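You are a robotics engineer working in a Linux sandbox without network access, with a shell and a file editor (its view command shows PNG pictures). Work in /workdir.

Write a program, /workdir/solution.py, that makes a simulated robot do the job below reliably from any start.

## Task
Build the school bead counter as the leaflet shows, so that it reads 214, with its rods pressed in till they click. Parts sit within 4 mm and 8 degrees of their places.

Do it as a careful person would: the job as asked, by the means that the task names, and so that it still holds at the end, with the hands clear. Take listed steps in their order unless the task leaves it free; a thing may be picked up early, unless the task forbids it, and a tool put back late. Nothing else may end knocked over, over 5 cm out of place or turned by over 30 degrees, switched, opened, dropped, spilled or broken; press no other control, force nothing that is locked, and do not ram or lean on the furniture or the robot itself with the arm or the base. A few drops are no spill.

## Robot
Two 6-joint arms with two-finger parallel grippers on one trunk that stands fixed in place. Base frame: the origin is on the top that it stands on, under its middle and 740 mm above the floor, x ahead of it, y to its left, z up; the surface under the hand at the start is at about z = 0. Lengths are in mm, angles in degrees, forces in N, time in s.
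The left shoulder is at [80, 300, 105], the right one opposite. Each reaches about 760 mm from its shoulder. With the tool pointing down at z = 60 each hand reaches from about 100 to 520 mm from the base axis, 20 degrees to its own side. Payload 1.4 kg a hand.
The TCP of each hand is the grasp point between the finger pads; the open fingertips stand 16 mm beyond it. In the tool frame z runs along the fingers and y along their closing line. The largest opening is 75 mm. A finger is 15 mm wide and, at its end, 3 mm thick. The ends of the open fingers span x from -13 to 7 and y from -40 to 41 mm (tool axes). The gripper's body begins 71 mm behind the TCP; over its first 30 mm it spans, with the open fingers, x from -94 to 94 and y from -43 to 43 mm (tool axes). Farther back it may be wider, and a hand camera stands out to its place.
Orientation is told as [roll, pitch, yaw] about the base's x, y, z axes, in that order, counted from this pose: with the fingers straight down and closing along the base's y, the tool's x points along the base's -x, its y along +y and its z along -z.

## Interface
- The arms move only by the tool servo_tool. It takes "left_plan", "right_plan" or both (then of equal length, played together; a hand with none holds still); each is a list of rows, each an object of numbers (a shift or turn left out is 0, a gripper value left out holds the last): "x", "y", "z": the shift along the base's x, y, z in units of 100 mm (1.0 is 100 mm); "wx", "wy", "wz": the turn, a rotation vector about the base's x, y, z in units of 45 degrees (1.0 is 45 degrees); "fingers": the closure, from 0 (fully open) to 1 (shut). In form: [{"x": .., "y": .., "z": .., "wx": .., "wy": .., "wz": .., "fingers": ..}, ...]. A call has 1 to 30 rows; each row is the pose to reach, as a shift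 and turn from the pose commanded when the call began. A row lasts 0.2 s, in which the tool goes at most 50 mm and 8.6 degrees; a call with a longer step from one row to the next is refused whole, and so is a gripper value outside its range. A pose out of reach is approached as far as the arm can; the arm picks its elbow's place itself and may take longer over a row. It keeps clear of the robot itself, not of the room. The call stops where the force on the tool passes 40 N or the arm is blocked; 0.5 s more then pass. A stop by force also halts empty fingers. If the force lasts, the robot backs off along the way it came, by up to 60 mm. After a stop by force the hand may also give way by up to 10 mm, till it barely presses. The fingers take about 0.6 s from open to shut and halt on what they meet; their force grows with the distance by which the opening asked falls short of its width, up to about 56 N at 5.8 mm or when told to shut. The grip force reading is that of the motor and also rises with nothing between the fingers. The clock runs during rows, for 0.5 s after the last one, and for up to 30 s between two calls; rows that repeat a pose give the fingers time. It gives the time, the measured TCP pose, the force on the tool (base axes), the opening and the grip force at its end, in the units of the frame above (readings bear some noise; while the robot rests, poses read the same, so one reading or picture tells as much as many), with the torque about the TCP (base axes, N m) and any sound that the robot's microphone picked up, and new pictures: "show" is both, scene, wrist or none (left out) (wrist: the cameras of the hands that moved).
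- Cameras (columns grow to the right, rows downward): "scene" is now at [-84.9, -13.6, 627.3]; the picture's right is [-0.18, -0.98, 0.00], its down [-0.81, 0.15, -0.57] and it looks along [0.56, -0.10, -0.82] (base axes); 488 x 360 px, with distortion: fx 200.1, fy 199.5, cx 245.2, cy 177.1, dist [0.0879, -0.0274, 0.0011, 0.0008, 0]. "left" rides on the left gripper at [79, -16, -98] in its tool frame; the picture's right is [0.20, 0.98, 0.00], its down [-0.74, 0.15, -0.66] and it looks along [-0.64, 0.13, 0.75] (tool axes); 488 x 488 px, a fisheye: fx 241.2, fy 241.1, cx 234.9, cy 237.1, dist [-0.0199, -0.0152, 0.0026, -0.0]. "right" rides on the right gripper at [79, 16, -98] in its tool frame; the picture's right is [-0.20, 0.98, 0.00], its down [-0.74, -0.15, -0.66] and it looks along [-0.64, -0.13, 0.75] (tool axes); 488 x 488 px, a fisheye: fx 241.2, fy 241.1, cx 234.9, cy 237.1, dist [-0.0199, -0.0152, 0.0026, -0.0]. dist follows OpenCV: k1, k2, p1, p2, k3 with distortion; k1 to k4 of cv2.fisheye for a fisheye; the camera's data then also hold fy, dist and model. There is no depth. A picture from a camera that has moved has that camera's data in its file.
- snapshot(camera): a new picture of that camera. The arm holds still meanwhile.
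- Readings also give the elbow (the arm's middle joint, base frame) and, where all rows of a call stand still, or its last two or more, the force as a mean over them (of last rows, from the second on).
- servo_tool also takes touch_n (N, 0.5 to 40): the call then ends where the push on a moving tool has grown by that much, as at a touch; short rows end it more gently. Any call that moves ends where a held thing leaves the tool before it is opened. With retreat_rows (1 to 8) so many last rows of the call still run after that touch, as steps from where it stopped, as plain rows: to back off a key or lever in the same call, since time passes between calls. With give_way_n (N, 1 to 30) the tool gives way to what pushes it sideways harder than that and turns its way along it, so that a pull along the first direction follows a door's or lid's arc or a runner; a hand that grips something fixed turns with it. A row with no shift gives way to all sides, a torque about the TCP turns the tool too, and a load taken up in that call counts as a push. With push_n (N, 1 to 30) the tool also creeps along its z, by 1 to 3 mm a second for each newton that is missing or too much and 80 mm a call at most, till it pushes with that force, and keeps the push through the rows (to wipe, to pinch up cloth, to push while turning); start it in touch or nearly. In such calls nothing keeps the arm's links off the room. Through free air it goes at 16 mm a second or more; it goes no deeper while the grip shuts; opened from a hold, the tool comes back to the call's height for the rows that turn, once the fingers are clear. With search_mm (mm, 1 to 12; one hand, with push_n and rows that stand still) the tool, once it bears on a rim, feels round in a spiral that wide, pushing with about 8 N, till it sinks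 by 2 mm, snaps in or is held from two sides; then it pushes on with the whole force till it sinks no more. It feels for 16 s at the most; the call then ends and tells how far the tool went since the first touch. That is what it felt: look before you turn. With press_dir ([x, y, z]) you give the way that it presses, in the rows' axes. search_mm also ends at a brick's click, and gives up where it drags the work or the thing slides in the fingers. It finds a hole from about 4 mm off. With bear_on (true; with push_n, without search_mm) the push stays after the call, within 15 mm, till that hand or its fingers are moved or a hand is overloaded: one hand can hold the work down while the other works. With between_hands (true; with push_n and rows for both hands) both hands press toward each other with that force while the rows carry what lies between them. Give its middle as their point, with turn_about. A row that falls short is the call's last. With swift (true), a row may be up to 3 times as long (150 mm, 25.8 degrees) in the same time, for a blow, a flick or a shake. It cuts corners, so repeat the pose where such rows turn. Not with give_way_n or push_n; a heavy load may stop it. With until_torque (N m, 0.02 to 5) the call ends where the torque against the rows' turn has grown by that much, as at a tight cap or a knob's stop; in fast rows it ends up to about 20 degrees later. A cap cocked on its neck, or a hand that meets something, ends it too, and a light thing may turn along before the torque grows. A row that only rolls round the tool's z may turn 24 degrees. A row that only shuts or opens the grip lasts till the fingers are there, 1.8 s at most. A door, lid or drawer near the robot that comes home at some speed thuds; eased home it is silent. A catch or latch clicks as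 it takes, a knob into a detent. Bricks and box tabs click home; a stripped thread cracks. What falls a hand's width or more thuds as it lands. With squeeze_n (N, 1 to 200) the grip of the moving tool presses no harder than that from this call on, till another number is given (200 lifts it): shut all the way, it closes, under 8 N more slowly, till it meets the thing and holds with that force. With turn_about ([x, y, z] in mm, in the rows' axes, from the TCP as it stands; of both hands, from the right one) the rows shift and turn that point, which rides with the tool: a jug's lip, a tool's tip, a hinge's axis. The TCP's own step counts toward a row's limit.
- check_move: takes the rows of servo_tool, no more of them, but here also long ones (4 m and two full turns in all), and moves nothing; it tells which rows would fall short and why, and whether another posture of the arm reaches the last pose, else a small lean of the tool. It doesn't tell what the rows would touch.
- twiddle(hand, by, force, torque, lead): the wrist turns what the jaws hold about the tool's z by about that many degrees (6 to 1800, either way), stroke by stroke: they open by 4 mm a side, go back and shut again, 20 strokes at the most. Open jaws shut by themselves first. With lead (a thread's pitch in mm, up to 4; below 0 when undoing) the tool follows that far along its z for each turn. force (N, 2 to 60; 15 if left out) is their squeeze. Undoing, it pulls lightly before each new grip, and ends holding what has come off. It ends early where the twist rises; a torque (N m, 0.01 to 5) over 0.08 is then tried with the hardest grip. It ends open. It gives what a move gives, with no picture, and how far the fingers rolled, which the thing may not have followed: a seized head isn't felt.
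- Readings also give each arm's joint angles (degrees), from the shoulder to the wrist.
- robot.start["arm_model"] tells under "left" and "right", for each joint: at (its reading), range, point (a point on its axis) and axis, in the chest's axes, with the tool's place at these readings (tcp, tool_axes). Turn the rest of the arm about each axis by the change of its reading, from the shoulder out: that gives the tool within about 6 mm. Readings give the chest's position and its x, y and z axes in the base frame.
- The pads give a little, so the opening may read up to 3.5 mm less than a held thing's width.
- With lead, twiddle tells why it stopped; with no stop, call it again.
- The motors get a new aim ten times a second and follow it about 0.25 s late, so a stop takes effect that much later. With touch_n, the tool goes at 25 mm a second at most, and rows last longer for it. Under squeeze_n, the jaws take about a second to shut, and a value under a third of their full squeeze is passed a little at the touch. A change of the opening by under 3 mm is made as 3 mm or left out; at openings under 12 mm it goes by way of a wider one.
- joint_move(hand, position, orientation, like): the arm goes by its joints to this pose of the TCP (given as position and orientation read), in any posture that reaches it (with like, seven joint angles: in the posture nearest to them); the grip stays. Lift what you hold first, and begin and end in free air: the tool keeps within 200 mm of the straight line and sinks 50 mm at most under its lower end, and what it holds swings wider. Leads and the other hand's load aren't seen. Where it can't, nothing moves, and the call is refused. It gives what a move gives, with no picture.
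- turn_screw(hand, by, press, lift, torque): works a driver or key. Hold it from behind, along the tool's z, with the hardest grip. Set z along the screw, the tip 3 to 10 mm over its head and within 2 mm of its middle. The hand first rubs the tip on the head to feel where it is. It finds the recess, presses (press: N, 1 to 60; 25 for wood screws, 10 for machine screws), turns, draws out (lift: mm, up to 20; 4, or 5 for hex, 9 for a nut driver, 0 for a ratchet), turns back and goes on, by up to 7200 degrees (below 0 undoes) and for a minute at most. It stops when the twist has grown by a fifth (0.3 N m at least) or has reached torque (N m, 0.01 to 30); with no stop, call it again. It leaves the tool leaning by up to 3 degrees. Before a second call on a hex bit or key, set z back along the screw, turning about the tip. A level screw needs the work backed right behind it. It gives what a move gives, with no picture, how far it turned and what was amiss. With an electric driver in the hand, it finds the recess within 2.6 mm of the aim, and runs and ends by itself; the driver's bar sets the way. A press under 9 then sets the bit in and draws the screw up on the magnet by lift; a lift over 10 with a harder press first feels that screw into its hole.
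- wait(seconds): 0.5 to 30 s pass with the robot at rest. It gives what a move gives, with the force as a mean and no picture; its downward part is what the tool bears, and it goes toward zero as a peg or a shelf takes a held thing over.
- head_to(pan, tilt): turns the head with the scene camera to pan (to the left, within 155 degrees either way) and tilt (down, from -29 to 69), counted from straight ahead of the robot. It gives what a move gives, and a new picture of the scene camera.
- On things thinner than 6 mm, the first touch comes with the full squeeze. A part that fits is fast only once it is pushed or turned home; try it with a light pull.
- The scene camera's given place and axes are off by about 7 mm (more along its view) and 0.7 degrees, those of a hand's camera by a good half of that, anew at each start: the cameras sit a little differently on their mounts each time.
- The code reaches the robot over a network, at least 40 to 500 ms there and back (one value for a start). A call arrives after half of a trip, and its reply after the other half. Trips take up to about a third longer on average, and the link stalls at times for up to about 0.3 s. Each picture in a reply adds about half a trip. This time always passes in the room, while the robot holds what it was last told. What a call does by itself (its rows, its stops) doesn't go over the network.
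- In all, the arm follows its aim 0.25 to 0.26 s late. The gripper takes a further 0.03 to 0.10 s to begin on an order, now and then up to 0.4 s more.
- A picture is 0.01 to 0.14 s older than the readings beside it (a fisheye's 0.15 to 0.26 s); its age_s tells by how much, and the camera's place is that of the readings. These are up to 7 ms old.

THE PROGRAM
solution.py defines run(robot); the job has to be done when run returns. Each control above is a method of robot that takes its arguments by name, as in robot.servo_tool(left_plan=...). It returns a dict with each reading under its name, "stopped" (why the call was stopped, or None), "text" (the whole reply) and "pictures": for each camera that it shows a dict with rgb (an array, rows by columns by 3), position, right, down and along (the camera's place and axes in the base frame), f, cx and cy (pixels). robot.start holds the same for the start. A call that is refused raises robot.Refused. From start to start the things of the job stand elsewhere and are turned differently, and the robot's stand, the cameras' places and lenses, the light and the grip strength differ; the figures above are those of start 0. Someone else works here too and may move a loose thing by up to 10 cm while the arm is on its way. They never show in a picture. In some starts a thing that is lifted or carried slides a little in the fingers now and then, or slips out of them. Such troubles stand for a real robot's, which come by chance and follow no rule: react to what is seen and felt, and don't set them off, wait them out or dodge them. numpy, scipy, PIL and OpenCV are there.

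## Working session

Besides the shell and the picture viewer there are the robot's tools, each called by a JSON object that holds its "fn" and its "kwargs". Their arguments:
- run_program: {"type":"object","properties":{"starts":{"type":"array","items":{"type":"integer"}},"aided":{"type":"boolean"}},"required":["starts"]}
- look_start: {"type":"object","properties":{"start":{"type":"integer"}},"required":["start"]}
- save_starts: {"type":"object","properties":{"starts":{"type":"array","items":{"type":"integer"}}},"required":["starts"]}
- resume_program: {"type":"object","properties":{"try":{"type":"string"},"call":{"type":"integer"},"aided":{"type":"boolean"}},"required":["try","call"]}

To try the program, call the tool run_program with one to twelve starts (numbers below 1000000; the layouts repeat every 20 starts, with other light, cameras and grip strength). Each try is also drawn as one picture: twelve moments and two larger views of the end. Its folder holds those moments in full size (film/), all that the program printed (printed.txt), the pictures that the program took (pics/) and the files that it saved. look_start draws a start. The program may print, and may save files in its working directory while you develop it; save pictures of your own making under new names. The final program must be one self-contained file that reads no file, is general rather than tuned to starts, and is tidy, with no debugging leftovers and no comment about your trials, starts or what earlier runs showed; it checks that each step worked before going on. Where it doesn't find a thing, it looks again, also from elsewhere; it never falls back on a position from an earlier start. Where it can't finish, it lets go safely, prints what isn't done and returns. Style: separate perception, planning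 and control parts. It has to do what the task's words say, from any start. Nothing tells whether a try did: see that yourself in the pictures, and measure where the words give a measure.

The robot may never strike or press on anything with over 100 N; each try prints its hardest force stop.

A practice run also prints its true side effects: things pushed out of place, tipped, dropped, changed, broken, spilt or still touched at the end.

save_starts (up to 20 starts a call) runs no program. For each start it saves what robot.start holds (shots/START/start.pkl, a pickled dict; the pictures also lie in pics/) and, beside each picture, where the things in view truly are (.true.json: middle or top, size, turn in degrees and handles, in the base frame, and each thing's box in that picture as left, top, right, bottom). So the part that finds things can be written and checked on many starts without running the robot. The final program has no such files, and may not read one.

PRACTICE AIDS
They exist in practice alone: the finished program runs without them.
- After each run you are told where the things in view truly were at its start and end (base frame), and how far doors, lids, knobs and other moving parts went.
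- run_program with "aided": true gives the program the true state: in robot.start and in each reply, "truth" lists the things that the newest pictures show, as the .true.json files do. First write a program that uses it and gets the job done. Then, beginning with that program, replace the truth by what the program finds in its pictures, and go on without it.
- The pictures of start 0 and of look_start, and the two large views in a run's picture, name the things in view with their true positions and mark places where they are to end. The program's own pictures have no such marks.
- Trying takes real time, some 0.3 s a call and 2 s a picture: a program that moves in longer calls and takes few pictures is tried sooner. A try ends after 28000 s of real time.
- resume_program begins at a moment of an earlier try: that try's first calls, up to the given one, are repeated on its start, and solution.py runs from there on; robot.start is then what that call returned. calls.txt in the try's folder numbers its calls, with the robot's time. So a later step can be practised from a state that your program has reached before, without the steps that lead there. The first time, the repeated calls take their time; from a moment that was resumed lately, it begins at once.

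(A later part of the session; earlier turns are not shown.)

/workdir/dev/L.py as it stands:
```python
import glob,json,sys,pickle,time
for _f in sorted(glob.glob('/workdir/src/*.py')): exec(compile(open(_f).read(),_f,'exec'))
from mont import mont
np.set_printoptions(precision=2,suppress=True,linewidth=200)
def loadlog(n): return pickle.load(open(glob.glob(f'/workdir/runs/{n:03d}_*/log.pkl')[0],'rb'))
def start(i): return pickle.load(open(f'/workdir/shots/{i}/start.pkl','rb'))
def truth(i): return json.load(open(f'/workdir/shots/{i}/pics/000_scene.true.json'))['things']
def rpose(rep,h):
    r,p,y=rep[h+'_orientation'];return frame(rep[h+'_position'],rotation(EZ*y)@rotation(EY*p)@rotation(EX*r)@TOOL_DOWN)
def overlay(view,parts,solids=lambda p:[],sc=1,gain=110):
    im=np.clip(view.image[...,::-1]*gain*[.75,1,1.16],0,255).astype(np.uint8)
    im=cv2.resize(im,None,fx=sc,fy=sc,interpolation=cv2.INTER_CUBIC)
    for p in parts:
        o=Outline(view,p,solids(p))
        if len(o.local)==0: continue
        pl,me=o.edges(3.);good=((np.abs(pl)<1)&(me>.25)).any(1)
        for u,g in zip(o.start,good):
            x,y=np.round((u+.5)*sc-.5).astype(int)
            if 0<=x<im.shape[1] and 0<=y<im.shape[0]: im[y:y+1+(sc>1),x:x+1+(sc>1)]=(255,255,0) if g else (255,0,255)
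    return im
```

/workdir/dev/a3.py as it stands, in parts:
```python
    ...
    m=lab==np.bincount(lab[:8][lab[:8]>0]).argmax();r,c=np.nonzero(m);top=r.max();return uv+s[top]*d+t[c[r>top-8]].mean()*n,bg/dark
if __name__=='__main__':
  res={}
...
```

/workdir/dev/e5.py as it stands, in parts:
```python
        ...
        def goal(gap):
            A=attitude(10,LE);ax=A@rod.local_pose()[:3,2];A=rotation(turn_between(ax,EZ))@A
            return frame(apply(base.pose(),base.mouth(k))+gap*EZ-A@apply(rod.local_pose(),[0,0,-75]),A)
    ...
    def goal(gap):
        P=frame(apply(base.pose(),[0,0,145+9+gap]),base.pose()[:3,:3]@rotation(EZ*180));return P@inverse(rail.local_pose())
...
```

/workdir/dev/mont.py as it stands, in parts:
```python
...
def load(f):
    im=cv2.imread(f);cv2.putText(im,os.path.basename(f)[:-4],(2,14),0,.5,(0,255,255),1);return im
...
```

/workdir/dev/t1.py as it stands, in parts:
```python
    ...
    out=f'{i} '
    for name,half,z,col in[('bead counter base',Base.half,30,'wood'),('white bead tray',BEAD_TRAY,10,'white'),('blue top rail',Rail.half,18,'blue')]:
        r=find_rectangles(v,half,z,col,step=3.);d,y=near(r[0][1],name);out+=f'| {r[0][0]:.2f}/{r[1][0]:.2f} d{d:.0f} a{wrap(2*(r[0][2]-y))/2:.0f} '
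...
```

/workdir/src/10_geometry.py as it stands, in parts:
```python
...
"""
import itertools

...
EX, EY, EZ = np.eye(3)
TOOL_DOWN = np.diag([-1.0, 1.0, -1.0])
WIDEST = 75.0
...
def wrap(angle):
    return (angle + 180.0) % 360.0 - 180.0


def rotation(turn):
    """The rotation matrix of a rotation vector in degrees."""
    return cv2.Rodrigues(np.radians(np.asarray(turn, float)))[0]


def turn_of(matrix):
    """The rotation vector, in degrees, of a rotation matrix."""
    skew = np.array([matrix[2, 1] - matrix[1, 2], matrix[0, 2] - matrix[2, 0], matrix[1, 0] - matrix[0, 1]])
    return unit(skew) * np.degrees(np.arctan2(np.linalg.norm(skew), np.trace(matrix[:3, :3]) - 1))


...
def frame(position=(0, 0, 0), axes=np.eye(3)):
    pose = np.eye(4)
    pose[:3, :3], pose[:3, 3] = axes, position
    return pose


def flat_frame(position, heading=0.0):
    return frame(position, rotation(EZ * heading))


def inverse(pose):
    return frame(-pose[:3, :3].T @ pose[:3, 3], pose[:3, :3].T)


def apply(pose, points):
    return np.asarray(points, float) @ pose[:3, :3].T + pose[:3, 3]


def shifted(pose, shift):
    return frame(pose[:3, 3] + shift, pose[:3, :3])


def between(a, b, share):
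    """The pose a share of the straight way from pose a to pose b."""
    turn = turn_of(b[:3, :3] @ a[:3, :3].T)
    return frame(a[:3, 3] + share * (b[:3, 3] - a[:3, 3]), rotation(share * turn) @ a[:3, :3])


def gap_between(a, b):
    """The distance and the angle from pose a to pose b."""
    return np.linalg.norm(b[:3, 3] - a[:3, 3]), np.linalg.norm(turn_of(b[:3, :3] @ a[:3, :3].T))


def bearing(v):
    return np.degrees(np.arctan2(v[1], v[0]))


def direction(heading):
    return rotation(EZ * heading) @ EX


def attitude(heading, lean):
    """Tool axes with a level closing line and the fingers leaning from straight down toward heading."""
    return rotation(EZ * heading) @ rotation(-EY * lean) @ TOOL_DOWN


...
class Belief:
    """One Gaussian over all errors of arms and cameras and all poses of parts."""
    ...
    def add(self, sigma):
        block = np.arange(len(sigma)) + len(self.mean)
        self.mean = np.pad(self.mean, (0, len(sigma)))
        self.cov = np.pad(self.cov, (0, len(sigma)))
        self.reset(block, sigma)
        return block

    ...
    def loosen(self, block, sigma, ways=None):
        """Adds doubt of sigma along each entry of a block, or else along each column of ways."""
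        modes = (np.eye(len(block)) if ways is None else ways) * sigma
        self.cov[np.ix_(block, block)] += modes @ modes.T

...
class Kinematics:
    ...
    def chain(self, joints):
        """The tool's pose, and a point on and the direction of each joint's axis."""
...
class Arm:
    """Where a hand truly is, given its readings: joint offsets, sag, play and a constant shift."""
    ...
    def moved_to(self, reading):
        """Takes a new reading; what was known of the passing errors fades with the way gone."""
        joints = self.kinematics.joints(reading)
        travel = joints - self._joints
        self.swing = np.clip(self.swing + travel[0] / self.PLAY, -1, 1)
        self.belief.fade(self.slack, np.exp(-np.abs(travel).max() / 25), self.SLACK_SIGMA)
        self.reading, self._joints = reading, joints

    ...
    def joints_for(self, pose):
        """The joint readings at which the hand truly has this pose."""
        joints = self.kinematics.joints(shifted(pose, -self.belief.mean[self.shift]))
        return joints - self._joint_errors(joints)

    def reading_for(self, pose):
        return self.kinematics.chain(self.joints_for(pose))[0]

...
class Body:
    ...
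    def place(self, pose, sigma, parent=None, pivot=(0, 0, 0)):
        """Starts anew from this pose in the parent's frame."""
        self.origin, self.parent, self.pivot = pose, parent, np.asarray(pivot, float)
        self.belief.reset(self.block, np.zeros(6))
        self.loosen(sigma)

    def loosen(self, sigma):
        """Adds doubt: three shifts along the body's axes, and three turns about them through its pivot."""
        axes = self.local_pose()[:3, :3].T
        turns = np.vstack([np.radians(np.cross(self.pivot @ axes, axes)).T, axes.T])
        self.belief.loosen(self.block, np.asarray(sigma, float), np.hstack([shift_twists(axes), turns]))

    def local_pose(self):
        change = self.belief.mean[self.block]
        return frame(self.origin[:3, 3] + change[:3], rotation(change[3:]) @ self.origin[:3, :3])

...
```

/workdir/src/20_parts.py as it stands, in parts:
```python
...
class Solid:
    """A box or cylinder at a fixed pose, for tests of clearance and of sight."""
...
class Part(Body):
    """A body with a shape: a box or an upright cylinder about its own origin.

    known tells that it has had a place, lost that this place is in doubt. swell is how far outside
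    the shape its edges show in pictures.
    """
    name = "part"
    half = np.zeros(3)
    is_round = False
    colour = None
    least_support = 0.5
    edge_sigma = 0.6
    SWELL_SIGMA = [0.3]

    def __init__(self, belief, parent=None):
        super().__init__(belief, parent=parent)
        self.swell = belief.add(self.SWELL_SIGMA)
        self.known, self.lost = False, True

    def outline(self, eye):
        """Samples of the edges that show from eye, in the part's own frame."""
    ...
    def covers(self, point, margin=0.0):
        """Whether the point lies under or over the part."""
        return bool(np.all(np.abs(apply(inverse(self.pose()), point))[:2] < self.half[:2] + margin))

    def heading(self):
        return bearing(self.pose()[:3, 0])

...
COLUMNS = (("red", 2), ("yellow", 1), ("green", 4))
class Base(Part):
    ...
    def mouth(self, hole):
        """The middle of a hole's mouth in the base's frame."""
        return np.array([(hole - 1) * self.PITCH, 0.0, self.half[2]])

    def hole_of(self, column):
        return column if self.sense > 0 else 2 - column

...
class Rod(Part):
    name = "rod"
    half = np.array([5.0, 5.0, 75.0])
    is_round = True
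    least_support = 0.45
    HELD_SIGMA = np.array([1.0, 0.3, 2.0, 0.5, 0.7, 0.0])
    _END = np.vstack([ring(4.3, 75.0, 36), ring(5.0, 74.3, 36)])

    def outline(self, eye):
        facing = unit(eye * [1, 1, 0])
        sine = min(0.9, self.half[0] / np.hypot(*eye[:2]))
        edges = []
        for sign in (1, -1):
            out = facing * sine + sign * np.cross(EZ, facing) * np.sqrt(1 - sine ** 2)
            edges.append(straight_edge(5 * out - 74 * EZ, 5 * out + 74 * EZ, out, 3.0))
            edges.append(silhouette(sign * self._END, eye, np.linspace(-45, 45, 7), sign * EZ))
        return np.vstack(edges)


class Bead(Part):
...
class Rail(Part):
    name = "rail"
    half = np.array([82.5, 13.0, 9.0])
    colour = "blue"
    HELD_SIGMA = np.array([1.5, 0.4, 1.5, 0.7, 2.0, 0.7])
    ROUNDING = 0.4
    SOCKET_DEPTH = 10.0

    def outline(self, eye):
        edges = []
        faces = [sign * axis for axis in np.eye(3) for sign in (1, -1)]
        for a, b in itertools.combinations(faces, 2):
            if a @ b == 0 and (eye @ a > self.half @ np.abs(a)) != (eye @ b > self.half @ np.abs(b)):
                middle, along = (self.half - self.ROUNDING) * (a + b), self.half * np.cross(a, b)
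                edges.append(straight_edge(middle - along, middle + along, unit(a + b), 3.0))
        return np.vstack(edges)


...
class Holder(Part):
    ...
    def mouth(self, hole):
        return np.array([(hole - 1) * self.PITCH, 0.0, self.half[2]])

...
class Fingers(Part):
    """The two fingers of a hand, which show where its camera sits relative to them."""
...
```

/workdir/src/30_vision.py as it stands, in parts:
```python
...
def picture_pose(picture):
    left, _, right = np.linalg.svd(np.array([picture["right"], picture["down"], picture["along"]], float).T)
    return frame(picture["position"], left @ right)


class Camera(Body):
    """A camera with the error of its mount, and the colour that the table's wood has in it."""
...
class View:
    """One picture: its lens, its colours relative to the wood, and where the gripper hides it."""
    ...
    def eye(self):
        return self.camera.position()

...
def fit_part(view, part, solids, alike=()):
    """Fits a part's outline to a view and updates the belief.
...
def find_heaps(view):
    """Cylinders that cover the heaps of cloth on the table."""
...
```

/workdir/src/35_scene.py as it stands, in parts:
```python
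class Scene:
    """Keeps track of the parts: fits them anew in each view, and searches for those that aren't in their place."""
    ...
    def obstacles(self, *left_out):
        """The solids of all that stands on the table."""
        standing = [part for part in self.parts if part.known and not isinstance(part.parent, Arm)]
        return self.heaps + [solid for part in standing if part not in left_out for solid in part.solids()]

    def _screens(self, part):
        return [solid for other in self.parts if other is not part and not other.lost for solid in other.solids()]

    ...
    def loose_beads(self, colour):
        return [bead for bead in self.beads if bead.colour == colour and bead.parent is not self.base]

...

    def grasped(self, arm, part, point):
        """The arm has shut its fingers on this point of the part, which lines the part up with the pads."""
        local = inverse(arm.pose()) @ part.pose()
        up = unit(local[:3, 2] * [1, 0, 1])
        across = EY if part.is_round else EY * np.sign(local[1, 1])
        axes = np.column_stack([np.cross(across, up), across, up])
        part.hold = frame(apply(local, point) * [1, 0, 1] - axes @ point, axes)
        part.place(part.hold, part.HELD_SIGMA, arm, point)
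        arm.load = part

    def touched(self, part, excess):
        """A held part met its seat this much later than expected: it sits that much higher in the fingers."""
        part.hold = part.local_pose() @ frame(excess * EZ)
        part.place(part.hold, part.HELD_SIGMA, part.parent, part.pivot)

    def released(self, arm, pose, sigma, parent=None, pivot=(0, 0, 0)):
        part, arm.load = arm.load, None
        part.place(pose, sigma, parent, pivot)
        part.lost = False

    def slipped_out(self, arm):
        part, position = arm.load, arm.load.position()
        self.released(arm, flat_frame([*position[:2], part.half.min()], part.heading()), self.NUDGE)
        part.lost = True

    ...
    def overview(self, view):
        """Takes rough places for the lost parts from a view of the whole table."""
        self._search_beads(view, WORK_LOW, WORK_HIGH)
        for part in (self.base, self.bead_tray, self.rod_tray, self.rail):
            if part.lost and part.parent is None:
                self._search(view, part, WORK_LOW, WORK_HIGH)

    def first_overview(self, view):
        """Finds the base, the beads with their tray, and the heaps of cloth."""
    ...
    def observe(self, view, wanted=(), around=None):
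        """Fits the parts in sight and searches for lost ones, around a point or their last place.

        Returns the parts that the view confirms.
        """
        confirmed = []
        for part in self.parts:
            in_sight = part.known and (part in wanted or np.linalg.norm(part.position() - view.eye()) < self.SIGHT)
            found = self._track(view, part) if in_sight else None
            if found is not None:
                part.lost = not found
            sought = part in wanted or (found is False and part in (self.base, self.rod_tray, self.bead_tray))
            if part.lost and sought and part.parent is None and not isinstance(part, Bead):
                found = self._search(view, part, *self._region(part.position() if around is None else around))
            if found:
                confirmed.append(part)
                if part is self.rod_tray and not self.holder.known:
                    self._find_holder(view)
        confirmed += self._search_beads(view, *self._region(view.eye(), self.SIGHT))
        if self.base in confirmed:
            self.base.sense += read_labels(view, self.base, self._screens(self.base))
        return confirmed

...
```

```bash
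cd /workdir; python3 - <<'E'
p='src/20_parts.py';s=open(p).read()
s=s.replace('''    known tells that it has had a place, lost that this place is in doubt. swell is how far outside
    the shape its edges show in pictures.
''','''    known tells that it has had a place, lost that this place is in doubt. swell is how far outside
    the shape its edges show in pictures, and spine is half the line along which it can be gripped.
''')
s=s.replace('''    half = np.zeros(3)
    is_round = False
''','''    half = np.zeros(3)
    spine = np.zeros(3)
    is_round = False
''')
s=s.replace('''    half = np.array([5.0, 5.0, 75.0])
''','''    half = np.array([5.0, 5.0, 75.0])
    spine = 72 * EZ
''')
s=s.replace('''    half = np.array([82.5, 13.0, 9.0])
''','''    half = np.array([82.5, 13.0, 9.0])
    spine = 72 * EX
''')
s=s.replace('''        self.known, self.lost = False, True
''','''        self.known, self.lost = False, True
        self.hold = None
''')
open(p,'w').write(s)
p='src/35_scene.py';s=open(p).read()
s=s.replace('''    def grasped(self, arm, part, point):
        """The arm has shut its fingers on this point of the part, which lines the part up with the pads."""
        local = inverse(arm.pose()) @ part.pose()
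''','''    def grasped(self, arm, part):
        """The arm has shut its fingers on the part, which lines the part up with the pads."""
        local = inverse(arm.pose()) @ part.pose()
        point = np.clip(inverse(local)[:3, 3], -part.spine, part.spine)
''')
s=s.replace('''        if self.base in confirmed:
            self.base.sense += read_labels(view, self.base, self._screens(self.base))
''','''        if self.base in confirmed and not any(self.base.stacks):
            self.base.sense = np.clip(self.base.sense + read_labels(view, self.base, self._screens(self.base)), -9, 9)
''')
open(p,'w').write(s)
E
cat > src/40_planning.py <<'E'


# ======================================================================================
# Planning
# ======================================================================================

CRUISE = 205.0
LEAST_MARGIN = 2.5


def spheres_along(start, end, radius, spacing):
    """Rows of x, y, z and radius."""
    count = int(np.ceil(np.linalg.norm(np.subtract(end, start)) / spacing)) + 1
    return np.c_[np.linspace(start, end, count), np.full(count, float(radius))]


def moved_spheres(pose, spheres):
    return np.c_[apply(pose, spheres[:, :3]), spheres[:, 3]]


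@functools.lru_cache(maxsize=None)
def gripper_spheres(side, opening):
    """Spheres that cover the fingers, their rack, the motors and the camera, in the tool's frame."""
    spheres = []
    for z, radius in ((14.3, 1.7), (9, 2.2), (3, 2.8), (-4, 3.4), (-13, 4.5), (-25, 7), (-40, 10), (-55, 12.5)):
        back = -7 - 0.92 * (16 - z)
        for y in (opening / 2 + radius, -opening / 2 - radius):
            spheres.append(spheres_along([5 - radius, y, z], [back + radius, y, z], radius, 2 * radius + 2))
    spheres += [spheres_along([-81, y, -69], [-8, y, -69], 13, 20) for y in (-30, -10, 10, 30)]
    spheres.append(spheres_along([-44, 0, -110], [-44, 0, -170], 35, 30))
    spheres.append(spheres_along([10, 0, -120], [70, 0, -120], 9, 15))
    spheres.append([[-95, 0, -172, 38], [86, 18 if side == "right" else -18, -112, 22]])
    return np.vstack(spheres)


def link_spheres(arm, pose):
    """Spheres that cover the upper arm, the forearm and the wrist."""
    points = arm.kinematics.chain(arm.kinematics.joints(pose))[1]
    return np.vstack([spheres_along(points[i], points[i + 1], 45, 50)[1:] for i in (1, 2, 3)])


def clearance(spheres, solids, enough=30.0):
    """The least gap between spheres and solids, but no more than enough."""
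    centres, radii = spheres[:, :3], spheres[:, 3]
    low, high = (centres - radii[:, None]).min(0), (centres + radii[:, None]).max(0)
    for solid in solids:
        middle = solid.pose[:3, 3]
        if np.linalg.norm(np.clip(middle, low, high) - middle) < np.linalg.norm(solid.half) + enough:
            enough = min(enough, (solid.distance(centres) - radii).min())
    return enough


def hold_at(lean, point, tool_point):
    """The pose in the tool's frame of a level part that has its point at tool_point."""
    axes = attitude(0, lean).T
    return frame(tool_point - axes @ point, axes)


def low_hold(lean, point, floor_gap):
    """The hold with the fingertips over this point of a part's underside, floor_gap above it."""
    x = np.clip(lean / 10 - 1, -4, 2)
    sink = max((corner - x) * np.sin(np.radians(lean)) for corner in (-7, 5))
    return hold_at(lean, point + (floor_gap + sink) * EZ, np.array([x, 0.0, 16.0]))


def ways_to_hold(part):
    """The holds that suit a part, each with its merit, and the openings with which to come at it."""
    if isinstance(part, Rod):
        return [(hold_at(lean, (75 - depth) * EZ, -2 * EX), -0.5 * abs(lean - 12) - 0.2 * (depth - 30))
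                for lean in (9, 13, 17, 21, 25) for depth in (30, 42)], (34,)
    if isinstance(part, Bead):
        return [(low_hold(lean, -6.5 * EZ, 2.5), -0.2 * abs(lean - 22))
                for lean in (-25, -10, 5, 15, 20, 25, 30, 35, 40)], (50, 44)
    return [(low_hold(lean, np.array([x, 0.0, -9.0]), 5.0), -0.08 * abs(lean - 18) - 0.12 * abs(x))
            for lean in (-35, -28, -20, -12, 0, 12, 20, 28, 35) for x in (0, -25, 25)], (50, 40, 34)


def symmetries(part):
    """The turns that leave a part as it is."""
    return [flat_frame(np.zeros(3), spin) for spin in range(0, 360, 15 if part.is_round else 180)]


class Seat:
    """Where a part is to go: at a point of a body (or of the room) it just touches, and then sinks by depth."""

    def __init__(self, body, point, depth, tilts=(0,)):
        self.body, self.point, self.depth, self.tilts = body, np.asarray(point, float), depth, tilts

    def pose(self, gap=0.0):
        return (np.eye(4) if self.body is None else self.body.pose()) @ frame(self.point + gap * EZ)

    def gap(self, part):
        return apply(inverse(self.pose()), part.position())[2]


class Grip:
    """A way to pick a part up; it follows the part as more is learnt about its place."""

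    def __init__(self, arm, part, tool, opening):
        self.arm, self.part, self.tool, self.opening = arm, part, tool, opening

    def pose(self, gap=0.0):
        return shifted(self.part.pose() @ self.tool, gap * EZ)


class Stance:
    """A way to bring a held part to a seat; it follows both the seat and the part's place in the fingers."""

    def __init__(self, part, seat, turn):
        self.part, self.seat, self.turn = part, seat, turn

    def pose(self, gap=0.0):
        return self.seat.pose(gap) @ self.turn @ inverse(self.part.local_pose())


class Planner:
    """Chooses grips, stances, lookouts and routes. With whim above 0 it varies its choices."""
    POLE = Solid(frame([5.0, 0.0, 0.0]), [50.0, 50.0, 700.0], True)
    LEAST_GAP = -1.0

    def __init__(self, scene, arms):
        self.scene, self.arms = scene, arms
        self.fixtures = [self.POLE] + [Solid(frame(arm.foot), [55.0, 55.0, 150.0], True) for arm in arms]
        self.generator = np.random.default_rng(1)
        self.whim = 0.0

    # ---- Grips and stances

    def _rate(self, arm, pose, rise, opening, solids):
        """How good a pose is as the foot of a straight way up of length rise; -inf where it won't do."""
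        margin = min(arm.margin(pose), arm.margin(shifted(pose, rise * EZ)))
        if margin < LEAST_MARGIN:
            return -np.inf
        spheres = moved_spheres(pose, gripper_spheres(arm.side, opening))
        swept = np.vstack([spheres + [0, 0, height, 0] for height in (0, 4, 10, 20, 35, 55, 80, 110)])
        gap = clearance(swept[swept[:, 2] < CRUISE], solids, 10.0)
        room = clearance(np.vstack([spheres, link_spheres(arm, pose)[2:]]), self.fixtures)
        if gap < self.LEAST_GAP or room < 8:
            return -np.inf
        twist = np.abs(arm.kinematics.joints(pose)[4:]).sum()
        return (min(margin, 9) + gap + 3 * min(gap - 3, 0) + room / 4 - twist / 18
                + self.whim * self.generator.normal())

    def _best_turn(self, arm, part, hold, seat, opening):
        """The score and the turn of the best way to bring a part, so held, to a seat."""
        solids, deepest = self.scene.obstacles(part), seat.pose(-seat.depth)
        options = []
        for spin, tilt in itertools.product(symmetries(part), seat.tilts):
            underside = -part.half[2] * EZ
            turn = frame(underside, rotation(EX * tilt)) @ frame(-underside) @ spin
            options.append((self._rate(arm, deepest @ turn @ inverse(hold), seat.depth + 7, opening, solids) - abs(tilt), turn))
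        return max(options, key=lambda option: option[0])

    def grip(self, part, seat, arms, at=None):
        """The best grip on a part (as it lies, or at another pose) that can also bring it to the seat, or None."""
        holds, openings = ways_to_hold(part)
        at, solids = part.pose() if at is None else at, self.scene.obstacles(part)
        rise = 38.0 if isinstance(part, Rod) else 20.0
        best, best_score = None, -np.inf
        for arm, (hold, merit) in itertools.product(arms, holds):
            merit += self._best_turn(arm, part, hold, seat, openings[-1])[0] + (3.0 if arm is arms[0] else 0.0)
            for turn, opening in itertools.product(symmetries(part), openings) if merit > -np.inf else []:
                tool = turn @ inverse(hold)
                score = merit + self._rate(arm, at @ tool, rise, opening, solids) + 0.6 * (opening - openings[0])
                if score > best_score:
                    best, best_score = Grip(arm, part, tool, opening), score
        return best

    def stance(self, arm, seat):
        """The best way to bring what an arm holds to the seat, or None."""
        score, turn = self._best_turn(arm, arm.load, arm.load.local_pose(), seat, ways_to_hold(arm.load)[1][-1])
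        return Stance(arm.load, seat, turn) if score > -np.inf else None

    def free_depth(self, arm, stance, most):
        """How far, up to most, a stance can be followed down with the fingers open."""
        spheres = gripper_spheres(arm.side, ways_to_hold(stance.part)[1][-1])
        depth, solids = stance.seat.depth, self.scene.obstacles()
        while depth + 5 <= most and clearance(moved_spheres(stance.pose(-depth - 5), spheres), solids) > 6:
            depth += 5
        return depth

    def free_spots(self, part, near):
        """Seats on the bare table with room for a part, the nearest to a point first."""
        solids, trays = self.scene.obstacles(part) + self.fixtures, (self.scene.bead_tray, self.scene.rod_tray)
        radius = np.hypot(*part.half[:2])
        spots = [np.array([x, y, part.half[2]]) for x in range(120, 361, 20) for y in range(-300, 301, 20)]
        spots = [spot for spot in spots if not any(tray.known and tray.covers(spot) for tray in trays)
                 and clearance(np.array([[*spot, radius]]), solids) > 12]
        return [Seat(None, spot, 0.0) for spot in sorted(spots, key=lambda spot: np.linalg.norm(spot - near))]

    def handover(self, part, seat):
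        """A grip and a spot on the table by which one hand can pass a part to the other, or None."""
        for taker, giver in itertools.permutations(self.arms):
            for spot in self.free_spots(part, (taker.foot + giver.foot) / 2 + 260 * EX)[:30:3]:
                grip = self.grip(part, seat, [taker], spot.pose()) and self.grip(part, spot, [giver])
                if grip:
                    return grip, spot
        return None

    # ---- Places to look from and to rest

    def lookout(self, arm, target, heading=None):
        """The cost and the pose of the best view of a target from cruising height, if possible along heading."""
        azimuth, options = bearing(target - arm.foot), [(np.inf, None)]
        for turn, lean, back in itertools.product(range(-60, 61, 15), (20, 27, 34), (-40, 0, 50, 100, 160, 220)):
            position = target - back * direction(azimuth + turn)
            pose = frame([*position[:2], CRUISE + 10], attitude(azimuth + turn, lean))
            spheres = moved_spheres(pose, gripper_spheres(arm.side, WIDEST))
            if arm.margin(pose) > 5 and clearance(spheres, self.fixtures) > 25:
                astray = abs(turn) / 25 if heading is None else abs(wrap(azimuth + turn - heading)) / 8
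                options.append((abs(back - 50) / 30 + lean / 10 + astray + self.whim * self.generator.normal(), pose))
        return min(options, key=lambda option: option[0])

    @staticmethod
    def home(arm):
        azimuth = 40 * np.sign(arm.foot[1])
        return frame(arm.foot + 280 * direction(azimuth) + 230 * EZ, attitude(azimuth, 25))

    @staticmethod
    def search_points(near):
        """Points that cover the table, the nearest first."""
        points = [np.array([x, y, 0.0]) for x in (170, 330) for y in range(-520, 400, 170)]
        return sorted(points, key=lambda point: np.linalg.norm(point - near))

    # ---- Routes

    @staticmethod
    def column(arm, pose):
        """Poses from this one straight up to cruising height, leaning outward as far as the wrist needs."""
        axis = np.cross(direction(bearing(pose[:3, 3] - arm.foot)), EZ)
        poses, climb = [pose], CRUISE - pose[2, 3]
        for height in np.linspace(0, climb, int(np.ceil(climb / 18)) + 1)[1:] if climb > 0 else []:
            options = [frame(pose[:3, 3] + height * EZ, rotation(axis * lean) @ poses[-1][:3, :3]) for lean in range(8)]
            margins = [min(arm.margin(option), LEAST_MARGIN) for option in options]
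            if max(margins) < min(1.0, arm.margin(pose)):
                break
            poses.append(options[int(np.argmax(margins))])
        return poses

    def _spheres(self, arm, pose):
        """Spheres round the gripper, its load and the links, with the tool at this pose."""
        spheres = [moved_spheres(pose, gripper_spheres(arm.side, round(arm.opening))), link_spheres(arm, pose)[2:]]
        if arm.load:
            along = spheres_along(-arm.load.spine, arm.load.spine, arm.load.half[1], 2 * arm.load.half[1])
            spheres.append(moved_spheres(pose @ arm.load.local_pose(), along))
        return np.vstack(spheres)

    def _vias(self, arm, start, goal):
        """Poses high over the table by way of which a route may go."""
        azimuths = sorted(bearing(pose[:3, 3] - arm.foot) for pose in (start, goal))
        farthest, vias = max(start[0, 3], goal[0, 3], 330.0) + 25, []
        for _ in range(150):
            azimuth, radius, z, lean = self.generator.uniform([azimuths[0] - 20, 150, CRUISE, 18],
                                                              [azimuths[1] + 20, 440, CRUISE + 45, 34])
            pose = frame(arm.foot + radius * direction(azimuth) + z * EZ, attitude(azimuth, lean))
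            if pose[0, 3] < farthest and arm.margin(pose) > 5:
                vias.append(pose)
        return vias[:30]

    def cruise(self, arm, start, goal):
        """Legs of poses, each straight in the joints, that lead from one high pose to another."""
        solids = self.scene.obstacles() + self.fixtures
        others = np.vstack([self._spheres(other, other.pose()) for other in self.arms if other is not arm])
        nodes = [start, goal] + self._vias(arm, start, goal)
        joints = [arm.kinematics.joints(pose) for pose in nodes]

        def room(poses):
            spheres = np.vstack([self._spheres(arm, pose) for pose in poses])
            large = spheres[spheres[:, 3] > 12]
            apart = np.linalg.norm(large[:, None, :3] - others[:, :3], axis=2) - large[:, 3:] - others[:, 3]
            return min(clearance(spheres, solids), apart.min() - 15, min(pose[2, 3] for pose in poses) - CRUISE + 32)

        def leg(a, b):
            steps = int(np.ceil(np.abs(joints[b] - joints[a]).max() / 4)) + 1
            return [arm.kinematics.chain(between_joints)[0] for between_joints in np.linspace(joints[a], joints[b], steps + 1)]

        def length(path):
            return sum(np.linalg.norm(joints[b] - joints[a]) + 15 for a, b in zip(path, path[1:]))

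        leg_room = functools.lru_cache(maxsize=None)(lambda a, b: room(leg(a, b)))
        paths = [(0, *vias, 1) for count in range(3) for vias in itertools.permutations(range(2, len(nodes)), count)]
        paths.sort(key=length)
        most = min(room([start]), room([goal]))
        for wanted in (min(22.0, most - 3), min(12.0, most - 8), min(4.0, most - 12)):
            for path in paths:
                if all(leg_room(a, b) > wanted for a, b in zip(path, path[1:])):
                    return [leg(a, b)[1:] for a, b in zip(path, path[1:])]
        return None
E
cat > src/50_control.py <<'E'


# ======================================================================================
# Control
# ======================================================================================

class Setback(Exception):
    """A step didn't work, and may be tried again."""


def reading_of(reply, side):
    roll, pitch, yaw = reply[side + "_orientation"]
    return frame(reply[side + "_position"], rotation(EZ * yaw) @ rotation(EY * pitch) @ rotation(EX * roll) @ TOOL_DOWN)


class Hand:
    """Moves one arm to true poses, and keeps its model in step with the readings.

    aim is the reading that was last asked for. In free air it is set to the present reading before
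    each move, which takes out sag; in touch it is kept, so that the strain of the soft arm is known.
    """
    MOUNT_SIGMA = [3.3, 2.5, 3.3, 0.4, 0.4, 0.4]
    STIFFNESS = np.array([1.5, 1.5, 1.45, 0.4, 0.4, 0.4])
    MOST_ROWS = 30

    def __init__(self, robot, belief, side):
        start = robot.start
        self.robot, self.side = robot, side
        self.aim = reading_of(start, side)
        self.arm = Arm(belief, side, np.add(start["chest position"], start["arm_model"][side]["point"][0]), self.aim)
        self.arm.opening = start[side + "_grip_width"]
        self.mount = inverse(self.aim) @ picture_pose(start["pictures"][side])
        self.camera = Camera(belief, self.mount, self.MOUNT_SIGMA, self.arm)
        self.fingers = Fingers(belief, self.arm)
        fit_part(View(start["pictures"][side], self.camera, self.fingers), self.fingers, [])
        self.sounds = ""

    def view(self):
        picture = self.robot.snapshot(camera=self.side)["pictures"][self.side]
        self.arm.moved_to(picture_pose(picture) @ inverse(self.mount))
        return View(picture, self.camera, self.fingers)

    def _play(self, readings, stride=38.0, opening=None):
        """Asks for these readings in turn, in rows no longer than stride."""
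        steps = []
        for a, b in zip([self.aim] + readings, readings):
            distance, angle = gap_between(a, b)
            count = int(max(1, np.ceil(distance / stride), np.ceil(angle / 7.5)))
            steps += [between(a, b, (i + 1) / count) for i in range(count)]
        grip = {} if opening is None else {"fingers": 1 - opening / WIDEST}
        for first in range(0, len(steps), self.MOST_ROWS):
            batch, rows = steps[first:first + self.MOST_ROWS], []
            for step in batch:
                change = np.r_[(step[:3, 3] - self.aim[:3, 3]) / 100, turn_of(step[:3, :3] @ self.aim[:3, :3].T) / 45]
                rows.append(dict(zip(("x", "y", "z", "wx", "wy", "wz"), change.tolist()), **grip))
            reply = self.robot.servo_tool(**{self.side + "_plan": rows})
            self.arm.moved_to(reading_of(reply, self.side))
            self.arm.opening = reply[self.side + "_grip_width"]
            self.sounds += reply.get("heard") or ""
            self.aim = self.arm.reading if reply["stopped"] else batch[-1]
            if reply["stopped"]:
                raise Setback(f"the {self.side} arm was stopped: {reply['stopped']}")

    def follow(self, poses, stride=38.0, opening=None):
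        """Goes through free air."""
        self.aim = self.arm.reading
        self._play([self.arm.reading_for(pose) for pose in poses], stride, opening)

    def settle(self, pose, tolerance, point=(0, 0, 0)):
        """Goes through free air till a point of the tool's frame is within tolerance of its place."""
        for _ in range(7):
            now = self.arm.pose()
            miss, angle = apply(pose, point) - apply(now, point), gap_between(now, pose)[1]
            if np.linalg.norm(miss * [1, 1, 0.6]) < tolerance and angle < 1.0:
                break
            self.follow([pose if angle > 0.6 else shifted(now, miss)], 12.0)
        self.aim = self.arm.reading

    def push(self, pose, stride, force=0.0):
        """Goes on in touch; with force, asks each joint for as much more as it yields when pressing down so hard."""
        joints = self.arm.joints_for(pose)
        tool, points, axes = self.arm.kinematics.chain(joints)
        torques = np.sum(axes * np.cross(tool[:3, 3] - points, -force * EZ), 1) / 1000
        self._play([self.arm.kinematics.chain(joints + torques / self.STIFFNESS)[0]] * 2, stride)

    def relax(self):
        """Takes back the strain of a push."""
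        self._play([self.arm.reading] * 2, 10.0)

    def set_fingers(self, opening):
        self._play([self.aim], opening=opening)

    def spans(self, part):
        """Whether the fingers stand as far apart as the part is wide."""
        return -4.0 < self.arm.opening - 2 * part.half[1] < 2.5


class Worker:
    """The skills of the two hands: looking, travelling, picking up and mating."""
    HEAD_SIGMA = [8.0, 8.0, 8.0, 0.9, 0.9, 0.9]
    NUDGES = [(0.0, 0.0), (0.0, 0.0), (1.8, 0.0), (-1.8, 0.0), (0.0, 1.8), (0.0, -1.8)]

    def __init__(self, robot):
        self.robot, belief = robot, Belief()
        self.hands = [Hand(robot, belief, side) for side in ("right", "left")]
        self.head = Camera(belief, picture_pose(robot.start["pictures"]["scene"]), self.HEAD_SIGMA)
        self.scene = Scene(belief)
        self.planner = Planner(self.scene, [hand.arm for hand in self.hands])
        self.busy = self.hands[0]

    # ---- Travelling

    def rise(self, hand):
        column = self.planner.column(hand.arm, hand.arm.pose())
        if column[-1][2, 3] > column[0][2, 3] + 6:
            hand.follow(column[1:])

    def travel(self, hand, pose, short=0.0, opening=None):
        """Goes up, across at cruising height, and down to short above a pose; the other hand makes way."""
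        if hand is not self.busy:
            self.park(self.busy)
            self.busy = hand
        self.rise(hand)
        column = self.planner.column(hand.arm, pose)
        legs = self.planner.cruise(hand.arm, hand.arm.pose(), column[-1])
        if legs is None:
            raise Setback(f"the {hand.side} arm has no clear way")
        hand.follow([step for leg in legs for step in leg + leg[-1:]], 45.0, opening)
        descent = [step for step in column[-2::-1] if step[2, 3] >= pose[2, 3] + short]
        if descent:
            hand.follow(descent)

    def park(self, hand):
        self.busy = hand
        if gap_between(hand.arm.pose(), self.planner.home(hand.arm))[0] > 30:
            self.travel(hand, self.planner.home(hand.arm))

    # ---- Looking

    def head_view(self):
        return View(self.robot.snapshot(camera="scene")["pictures"]["scene"], self.head)

    def check_load(self, hand):
        part = hand.arm.load
        if part and not hand.spans(part):
            self.scene.slipped_out(hand.arm)
            raise Setback(f"the {part.name} has slipped out of the fingers")

    def look(self, hand, *wanted, around=None):
        """Takes a picture with a hand's camera; returns whether it confirms all the wanted parts."""
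        self.check_load(hand)
        confirmed = self.scene.observe(hand.view(), wanted, around)
        return all(part in confirmed for part in wanted)

    def inspect(self, part, target, heading=None):
        """Looks for a part from a lookout over target, with the hand that has the better view."""
        options = [(*self.planner.lookout(hand.arm, target, heading), hand) for hand in self.hands]
        _, pose, hand = min(options, key=lambda option: option[0] - 3 * (option[2] is self.busy))
        if pose is None:
            return False
        self.travel(hand, pose)
        return self.look(hand, part, around=target)

    def locate(self, part):
        """Searches for a lost part: with the head's camera, at its last place, and then all over the table."""
        self.scene.overview(self.head_view())
        near = part.position() if part.known else self.busy.arm.pose()[:3, 3]
        for target in ([near] if part.known else []) + self.planner.search_points(near):
            if self.inspect(part, target):
                return
        raise Setback(f"the {part.name} isn't to be found")

    def calibrate(self, hand, target):
        """Lets a hand's camera learn from the base and the beads how its arm truly stands."""
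        for turn in (0, -35, 35):
            pose = self.planner.lookout(hand.arm, target, bearing(target - hand.arm.foot) + turn)[1]
            self.travel(hand, pose)
            view = hand.view()
            if self.scene.calibrate(view):
                self.scene.observe(view)
                return
        raise Setback(f"the {hand.side} camera doesn't recognise the parts")

    # ---- Picking up

    def _check_place(self, hand, anchor, planned, pose_now):
        """Looks, and makes sure that a plan made for a pose still holds."""
        self.look(hand, anchor)
        if anchor.lost:
            raise Setback(f"the {anchor.name} isn't where it was")
        distance, angle = gap_between(planned, pose_now())
        if distance > 15 or angle > 7:
            raise Setback(f"the {anchor.name} lies otherwise than planned")

    def pick(self, grip):
        hand = next(hand for hand in self.hands if hand.arm is grip.arm)
        part, planned = grip.part, grip.pose()
        self.travel(hand, planned, 60.0 if isinstance(part, Rod) else 45.0, grip.opening)
        for gap in (18.0, 0.0):
            self._check_place(hand, part.parent or part, planned, grip.pose)
            hand.settle(grip.pose(gap), 1.0 if gap == 0 else 2.0)
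        hand.set_fingers(0.0)
        if not hand.spans(part):
            hand.set_fingers(grip.opening)
            part.lost = True
            raise Setback(f"the fingers have missed the {part.name}")
        self.scene.grasped(hand.arm, part)
        return hand

    def fetch(self, parts, seat):
        """Takes one of these parts in a hand that can bring it to the seat, by way of the other hand if need be."""
        for hand in self.hands:
            if hand.arm.load in parts:
                return hand
        if all(part.lost for part in parts):
            self.locate(parts[0].parent or parts[0])
        parts = sorted(parts, key=lambda part: (part.lost, np.linalg.norm(part.position() - seat.pose()[:3, 3])))
        for part in parts:
            grip = self.planner.grip(part, seat, self.planner.arms)
            if grip:
                return self.pick(grip)
        handover = isinstance(parts[0], Bead) and self.planner.handover(parts[0], seat)
        if not handover:
            raise Setback(f"there is no way to grip the {parts[0].name}")
        self.put_down(self.pick(handover[0]), handover[1])
        grip = self.planner.grip(parts[0], seat, self.planner.arms)
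        if not grip:
            raise Setback(f"there is no way to grip the {parts[0].name}")
        return self.pick(grip)

    # ---- Putting down and mating

    def let_go(self, hand, pose, sigma, parent=None, pivot=(0, 0, 0)):
        """Opens the fingers on a part that then comes to rest at pose, and draws the hand up."""
        hand.relax()
        hand.set_fingers(ways_to_hold(hand.arm.load)[1][-1])
        self.scene.released(hand.arm, pose, sigma, parent, pivot)
        self.rise(hand)

    def put_down(self, hand, spot):
        part, stance = hand.arm.load, self.planner.stance(hand.arm, spot)
        if not stance:
            raise Setback(f"there is no way to put the {part.name} down")
        self.travel(hand, stance.pose(), 25.0)
        self.look(hand)
        hand.settle(stance.pose(3.0), 1.5)
        hand.push(stance.pose(-2.0), 3.0)
        self.let_go(hand, flat_frame(spot.point, part.heading()), self.scene.NUDGE / 3)
        self.look(hand, part)

    def _line_up(self, hand, stance, planned, end):
        """Hovers just over the seat till a picture shows the part there."""
        for _ in range(4):
            hand.settle(stance.pose(6.0), 1.5, end)
            self._check_place(hand, self.scene.base, planned, stance.seat.pose)
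            if gap_between(hand.arm.pose(), stance.pose(6.0))[0] < 3.5:
                break

    def mate(self, hand, seat, probe, entered):
        """Starts the held part into its seat, feeling that it goes in deeper than entered; returns the stance."""
        part = hand.arm.load
        for _ in range(3):
            stance, planned = self.planner.stance(hand.arm, seat), seat.pose()
            if not stance:
                raise Setback(f"there is no way to bring the {part.name} to its place")
            self.travel(hand, stance.pose(), CRUISE)
            aimed = stance.pose()
            self._check_place(hand, self.scene.base, planned, seat.pose)
            if gap_between(aimed, stance.pose())[1] < 4:
                break
        for nudge in self.NUDGES:
            end = apply(part.local_pose(), -part.half[2] * EZ)
            self._line_up(hand, stance, planned, end)
            nudge = rotation(EZ * bearing(-stance.pose()[:3, 0])) @ [*nudge, 0.0]
            hand.settle(shifted(stance.pose(3.0), nudge), 0.6, end)
            hand.push(shifted(stance.pose(-probe), nudge), 4.0)
            self.check_load(hand)
            depth = -seat.gap(part)
            if depth > entered:
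                return stance
            hand.push(shifted(stance.pose(6.0), nudge), 6.0)
            self.scene.touched(part, depth - 0.8)
        raise Setback(f"the {part.name} doesn't go in")
E
cat > src/60_task.py <<'E'


class Assembly:
    """The steps of the leaflet."""
    ATTEMPTS = 8

    def __init__(self, robot):
        self.robot, self.worker = robot, Worker(robot)
        self.scene, self.base = self.worker.scene, self.worker.scene.base

    def survey(self):
        """Finds the base and the beads, and calibrates both arms on them."""
        worker, scene = self.worker, self.scene
        right, left = worker.hands
        scene.first_overview(View(self.robot.start["pictures"]["scene"], worker.head))
        if self.base.lost or sum(not bead.lost for bead in scene.beads) < 3:
            worker.park(left)
            worker.park(right)
            scene.first_overview(worker.head_view())
        beads = [bead.position() for bead in scene.beads if not bead.lost]
        if self.base.lost or not beads:
            raise Setback("the base and the beads aren't to be seen")
        worker.rise(right)
        worker.busy = left
        worker.calibrate(left, np.mean(beads, 0))
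        worker.calibrate(right, self.base.position())

    def _need_base(self):
        if self.base.lost:
            self.worker.locate(self.base)

    def fit_rod(self, hole):
        worker, scene, base = self.worker, self.scene, self.base
        self._need_base()
        if not scene.holder.known or scene.rod_tray.lost:
            worker.locate(scene.rod_tray)
            if not scene.holder.known:
                raise Setback("the rods aren't to be seen")
        seat = Seat(base, base.mouth(hole) + Rod.half[2] * EZ, base.HOLE_DEPTH)
        hand = worker.fetch([rod for rod in scene.rods if rod not in base.rods], seat)
        rod, hand.sounds = hand.arm.load, ""
        stance = worker.mate(hand, seat, probe=13.0, entered=4.0)
        for force in (17.0, 25.0, 33.0):
            if "snap" not in hand.sounds:
                hand.push(stance.pose(-seat.depth), 6.0, force)
        if "snap" not in hand.sounds:
            raise Setback("the rod hasn't clicked")
        base.rods[hole] = rod
        worker.let_go(hand, frame(seat.point - seat.depth * EZ), [0.2, 0.2, 0.5, 0.4, 0.4, 0.0], base, -Rod.half * EZ)
        base.loosen(self.scene.NUDGE / 4)
        worker.look(hand, base)

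    def read_labels(self):
        """Looks at the base's long sides till it is clear which rod counts the hundreds."""
        self._need_base()
        for side in (90, -90):
            if abs(self.base.sense) < 3:
                self.worker.inspect(self.base, self.base.position(), self.base.heading() + side)
        if self.base.sense == 0:
            raise Setback("the labels on the base can't be read")

    def thread_bead(self, column):
        worker, base = self.worker, self.base
        self._need_base()
        hole = base.hole_of(column)
        stack = base.stacks[hole]
        seat = Seat(base.rods[hole], (Rod.half[2] + Bead.half[2]) * EZ, 40.0)
        hand = worker.fetch(self.scene.loose_beads(COLUMNS[column][0]), seat)
        bead = hand.arm.load
        stance = worker.mate(hand, seat, probe=15.0, entered=7.5)
        hand.push(stance.pose(-worker.planner.free_depth(hand.arm, stance, 70.0)), 10.0)
        rest = frame(base.mouth(hole) + (2 * len(stack) + 1) * Bead.half[2] * EZ)
        stack.append(bead)
        worker.let_go(hand, rest, [1.0, 1.0, 0.5, 0.5, 0.5, 0.0], base)
        base.loosen(self.scene.NUDGE / 4)
        worker.look(hand, base, bead)

    def fit_rail(self):
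        worker, base, rail = self.worker, self.base, self.scene.rail
        self._need_base()
        top = base.half[2] - base.HOLE_DEPTH + 2 * Rod.half[2]
        seat = Seat(base, (top + rail.half[2]) * EZ, rail.SOCKET_DEPTH, tilts=(0, -3, 3, -6, 6))
        hand = worker.fetch([rail], seat)
        stance = worker.mate(hand, seat, probe=12.0, entered=6.0)
        hand.push(stance.pose(-seat.depth), 4.0, 6.0)
        worker.let_go(hand, frame(seat.point - seat.depth * EZ), [0.7, 0.7, 2.0, 1.0, 1.0, 0.5], base)
        base.loosen(self.scene.NUDGE / 4)
        worker.look(hand, base, rail)

    def steps(self):
        """Yields each step's name and action, in the leaflet's order."""
        yield "finding the parts", self.survey
        for hole in sorted(range(3), key=lambda hole: -apply(self.base.pose(), self.base.mouth(hole))[1]):
            yield "pressing in a rod", functools.partial(self.fit_rod, hole)
        yield "reading the labels", self.read_labels
        for column, (colour, count) in enumerate(COLUMNS):
            for _ in range(count):
                yield f"threading a {colour} bead", functools.partial(self.thread_bead, column)
        yield "setting the rail on", self.fit_rail

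    def attempt(self, name, action):
        """Tries a step till it works; returns whether it did."""
        for count in range(self.ATTEMPTS):
            self.worker.planner.whim = 0.7 * max(0, count - 1)
            try:
                action()
                return True
            except (Setback, self.robot.Refused) as setback:
                print(f"{name}: {setback}")
                self.recover()
        return False

    def recover(self):
        """Takes the strain off the working hand and draws it up."""
        hand = self.worker.busy
        try:
            hand.relax()
            self.worker.rise(hand)
        except (Setback, self.robot.Refused) as setback:
            print(f"drawing back: {setback}")

    def finish(self):
        for hand in self.worker.hands:
            self.worker.park(hand)


def run(robot):
    assembly = Assembly(robot)
    for name, action in assembly.steps():
        if not assembly.attempt(name, action):
            print(f"Not done: {name}, and the steps after it.")
            break
    else:
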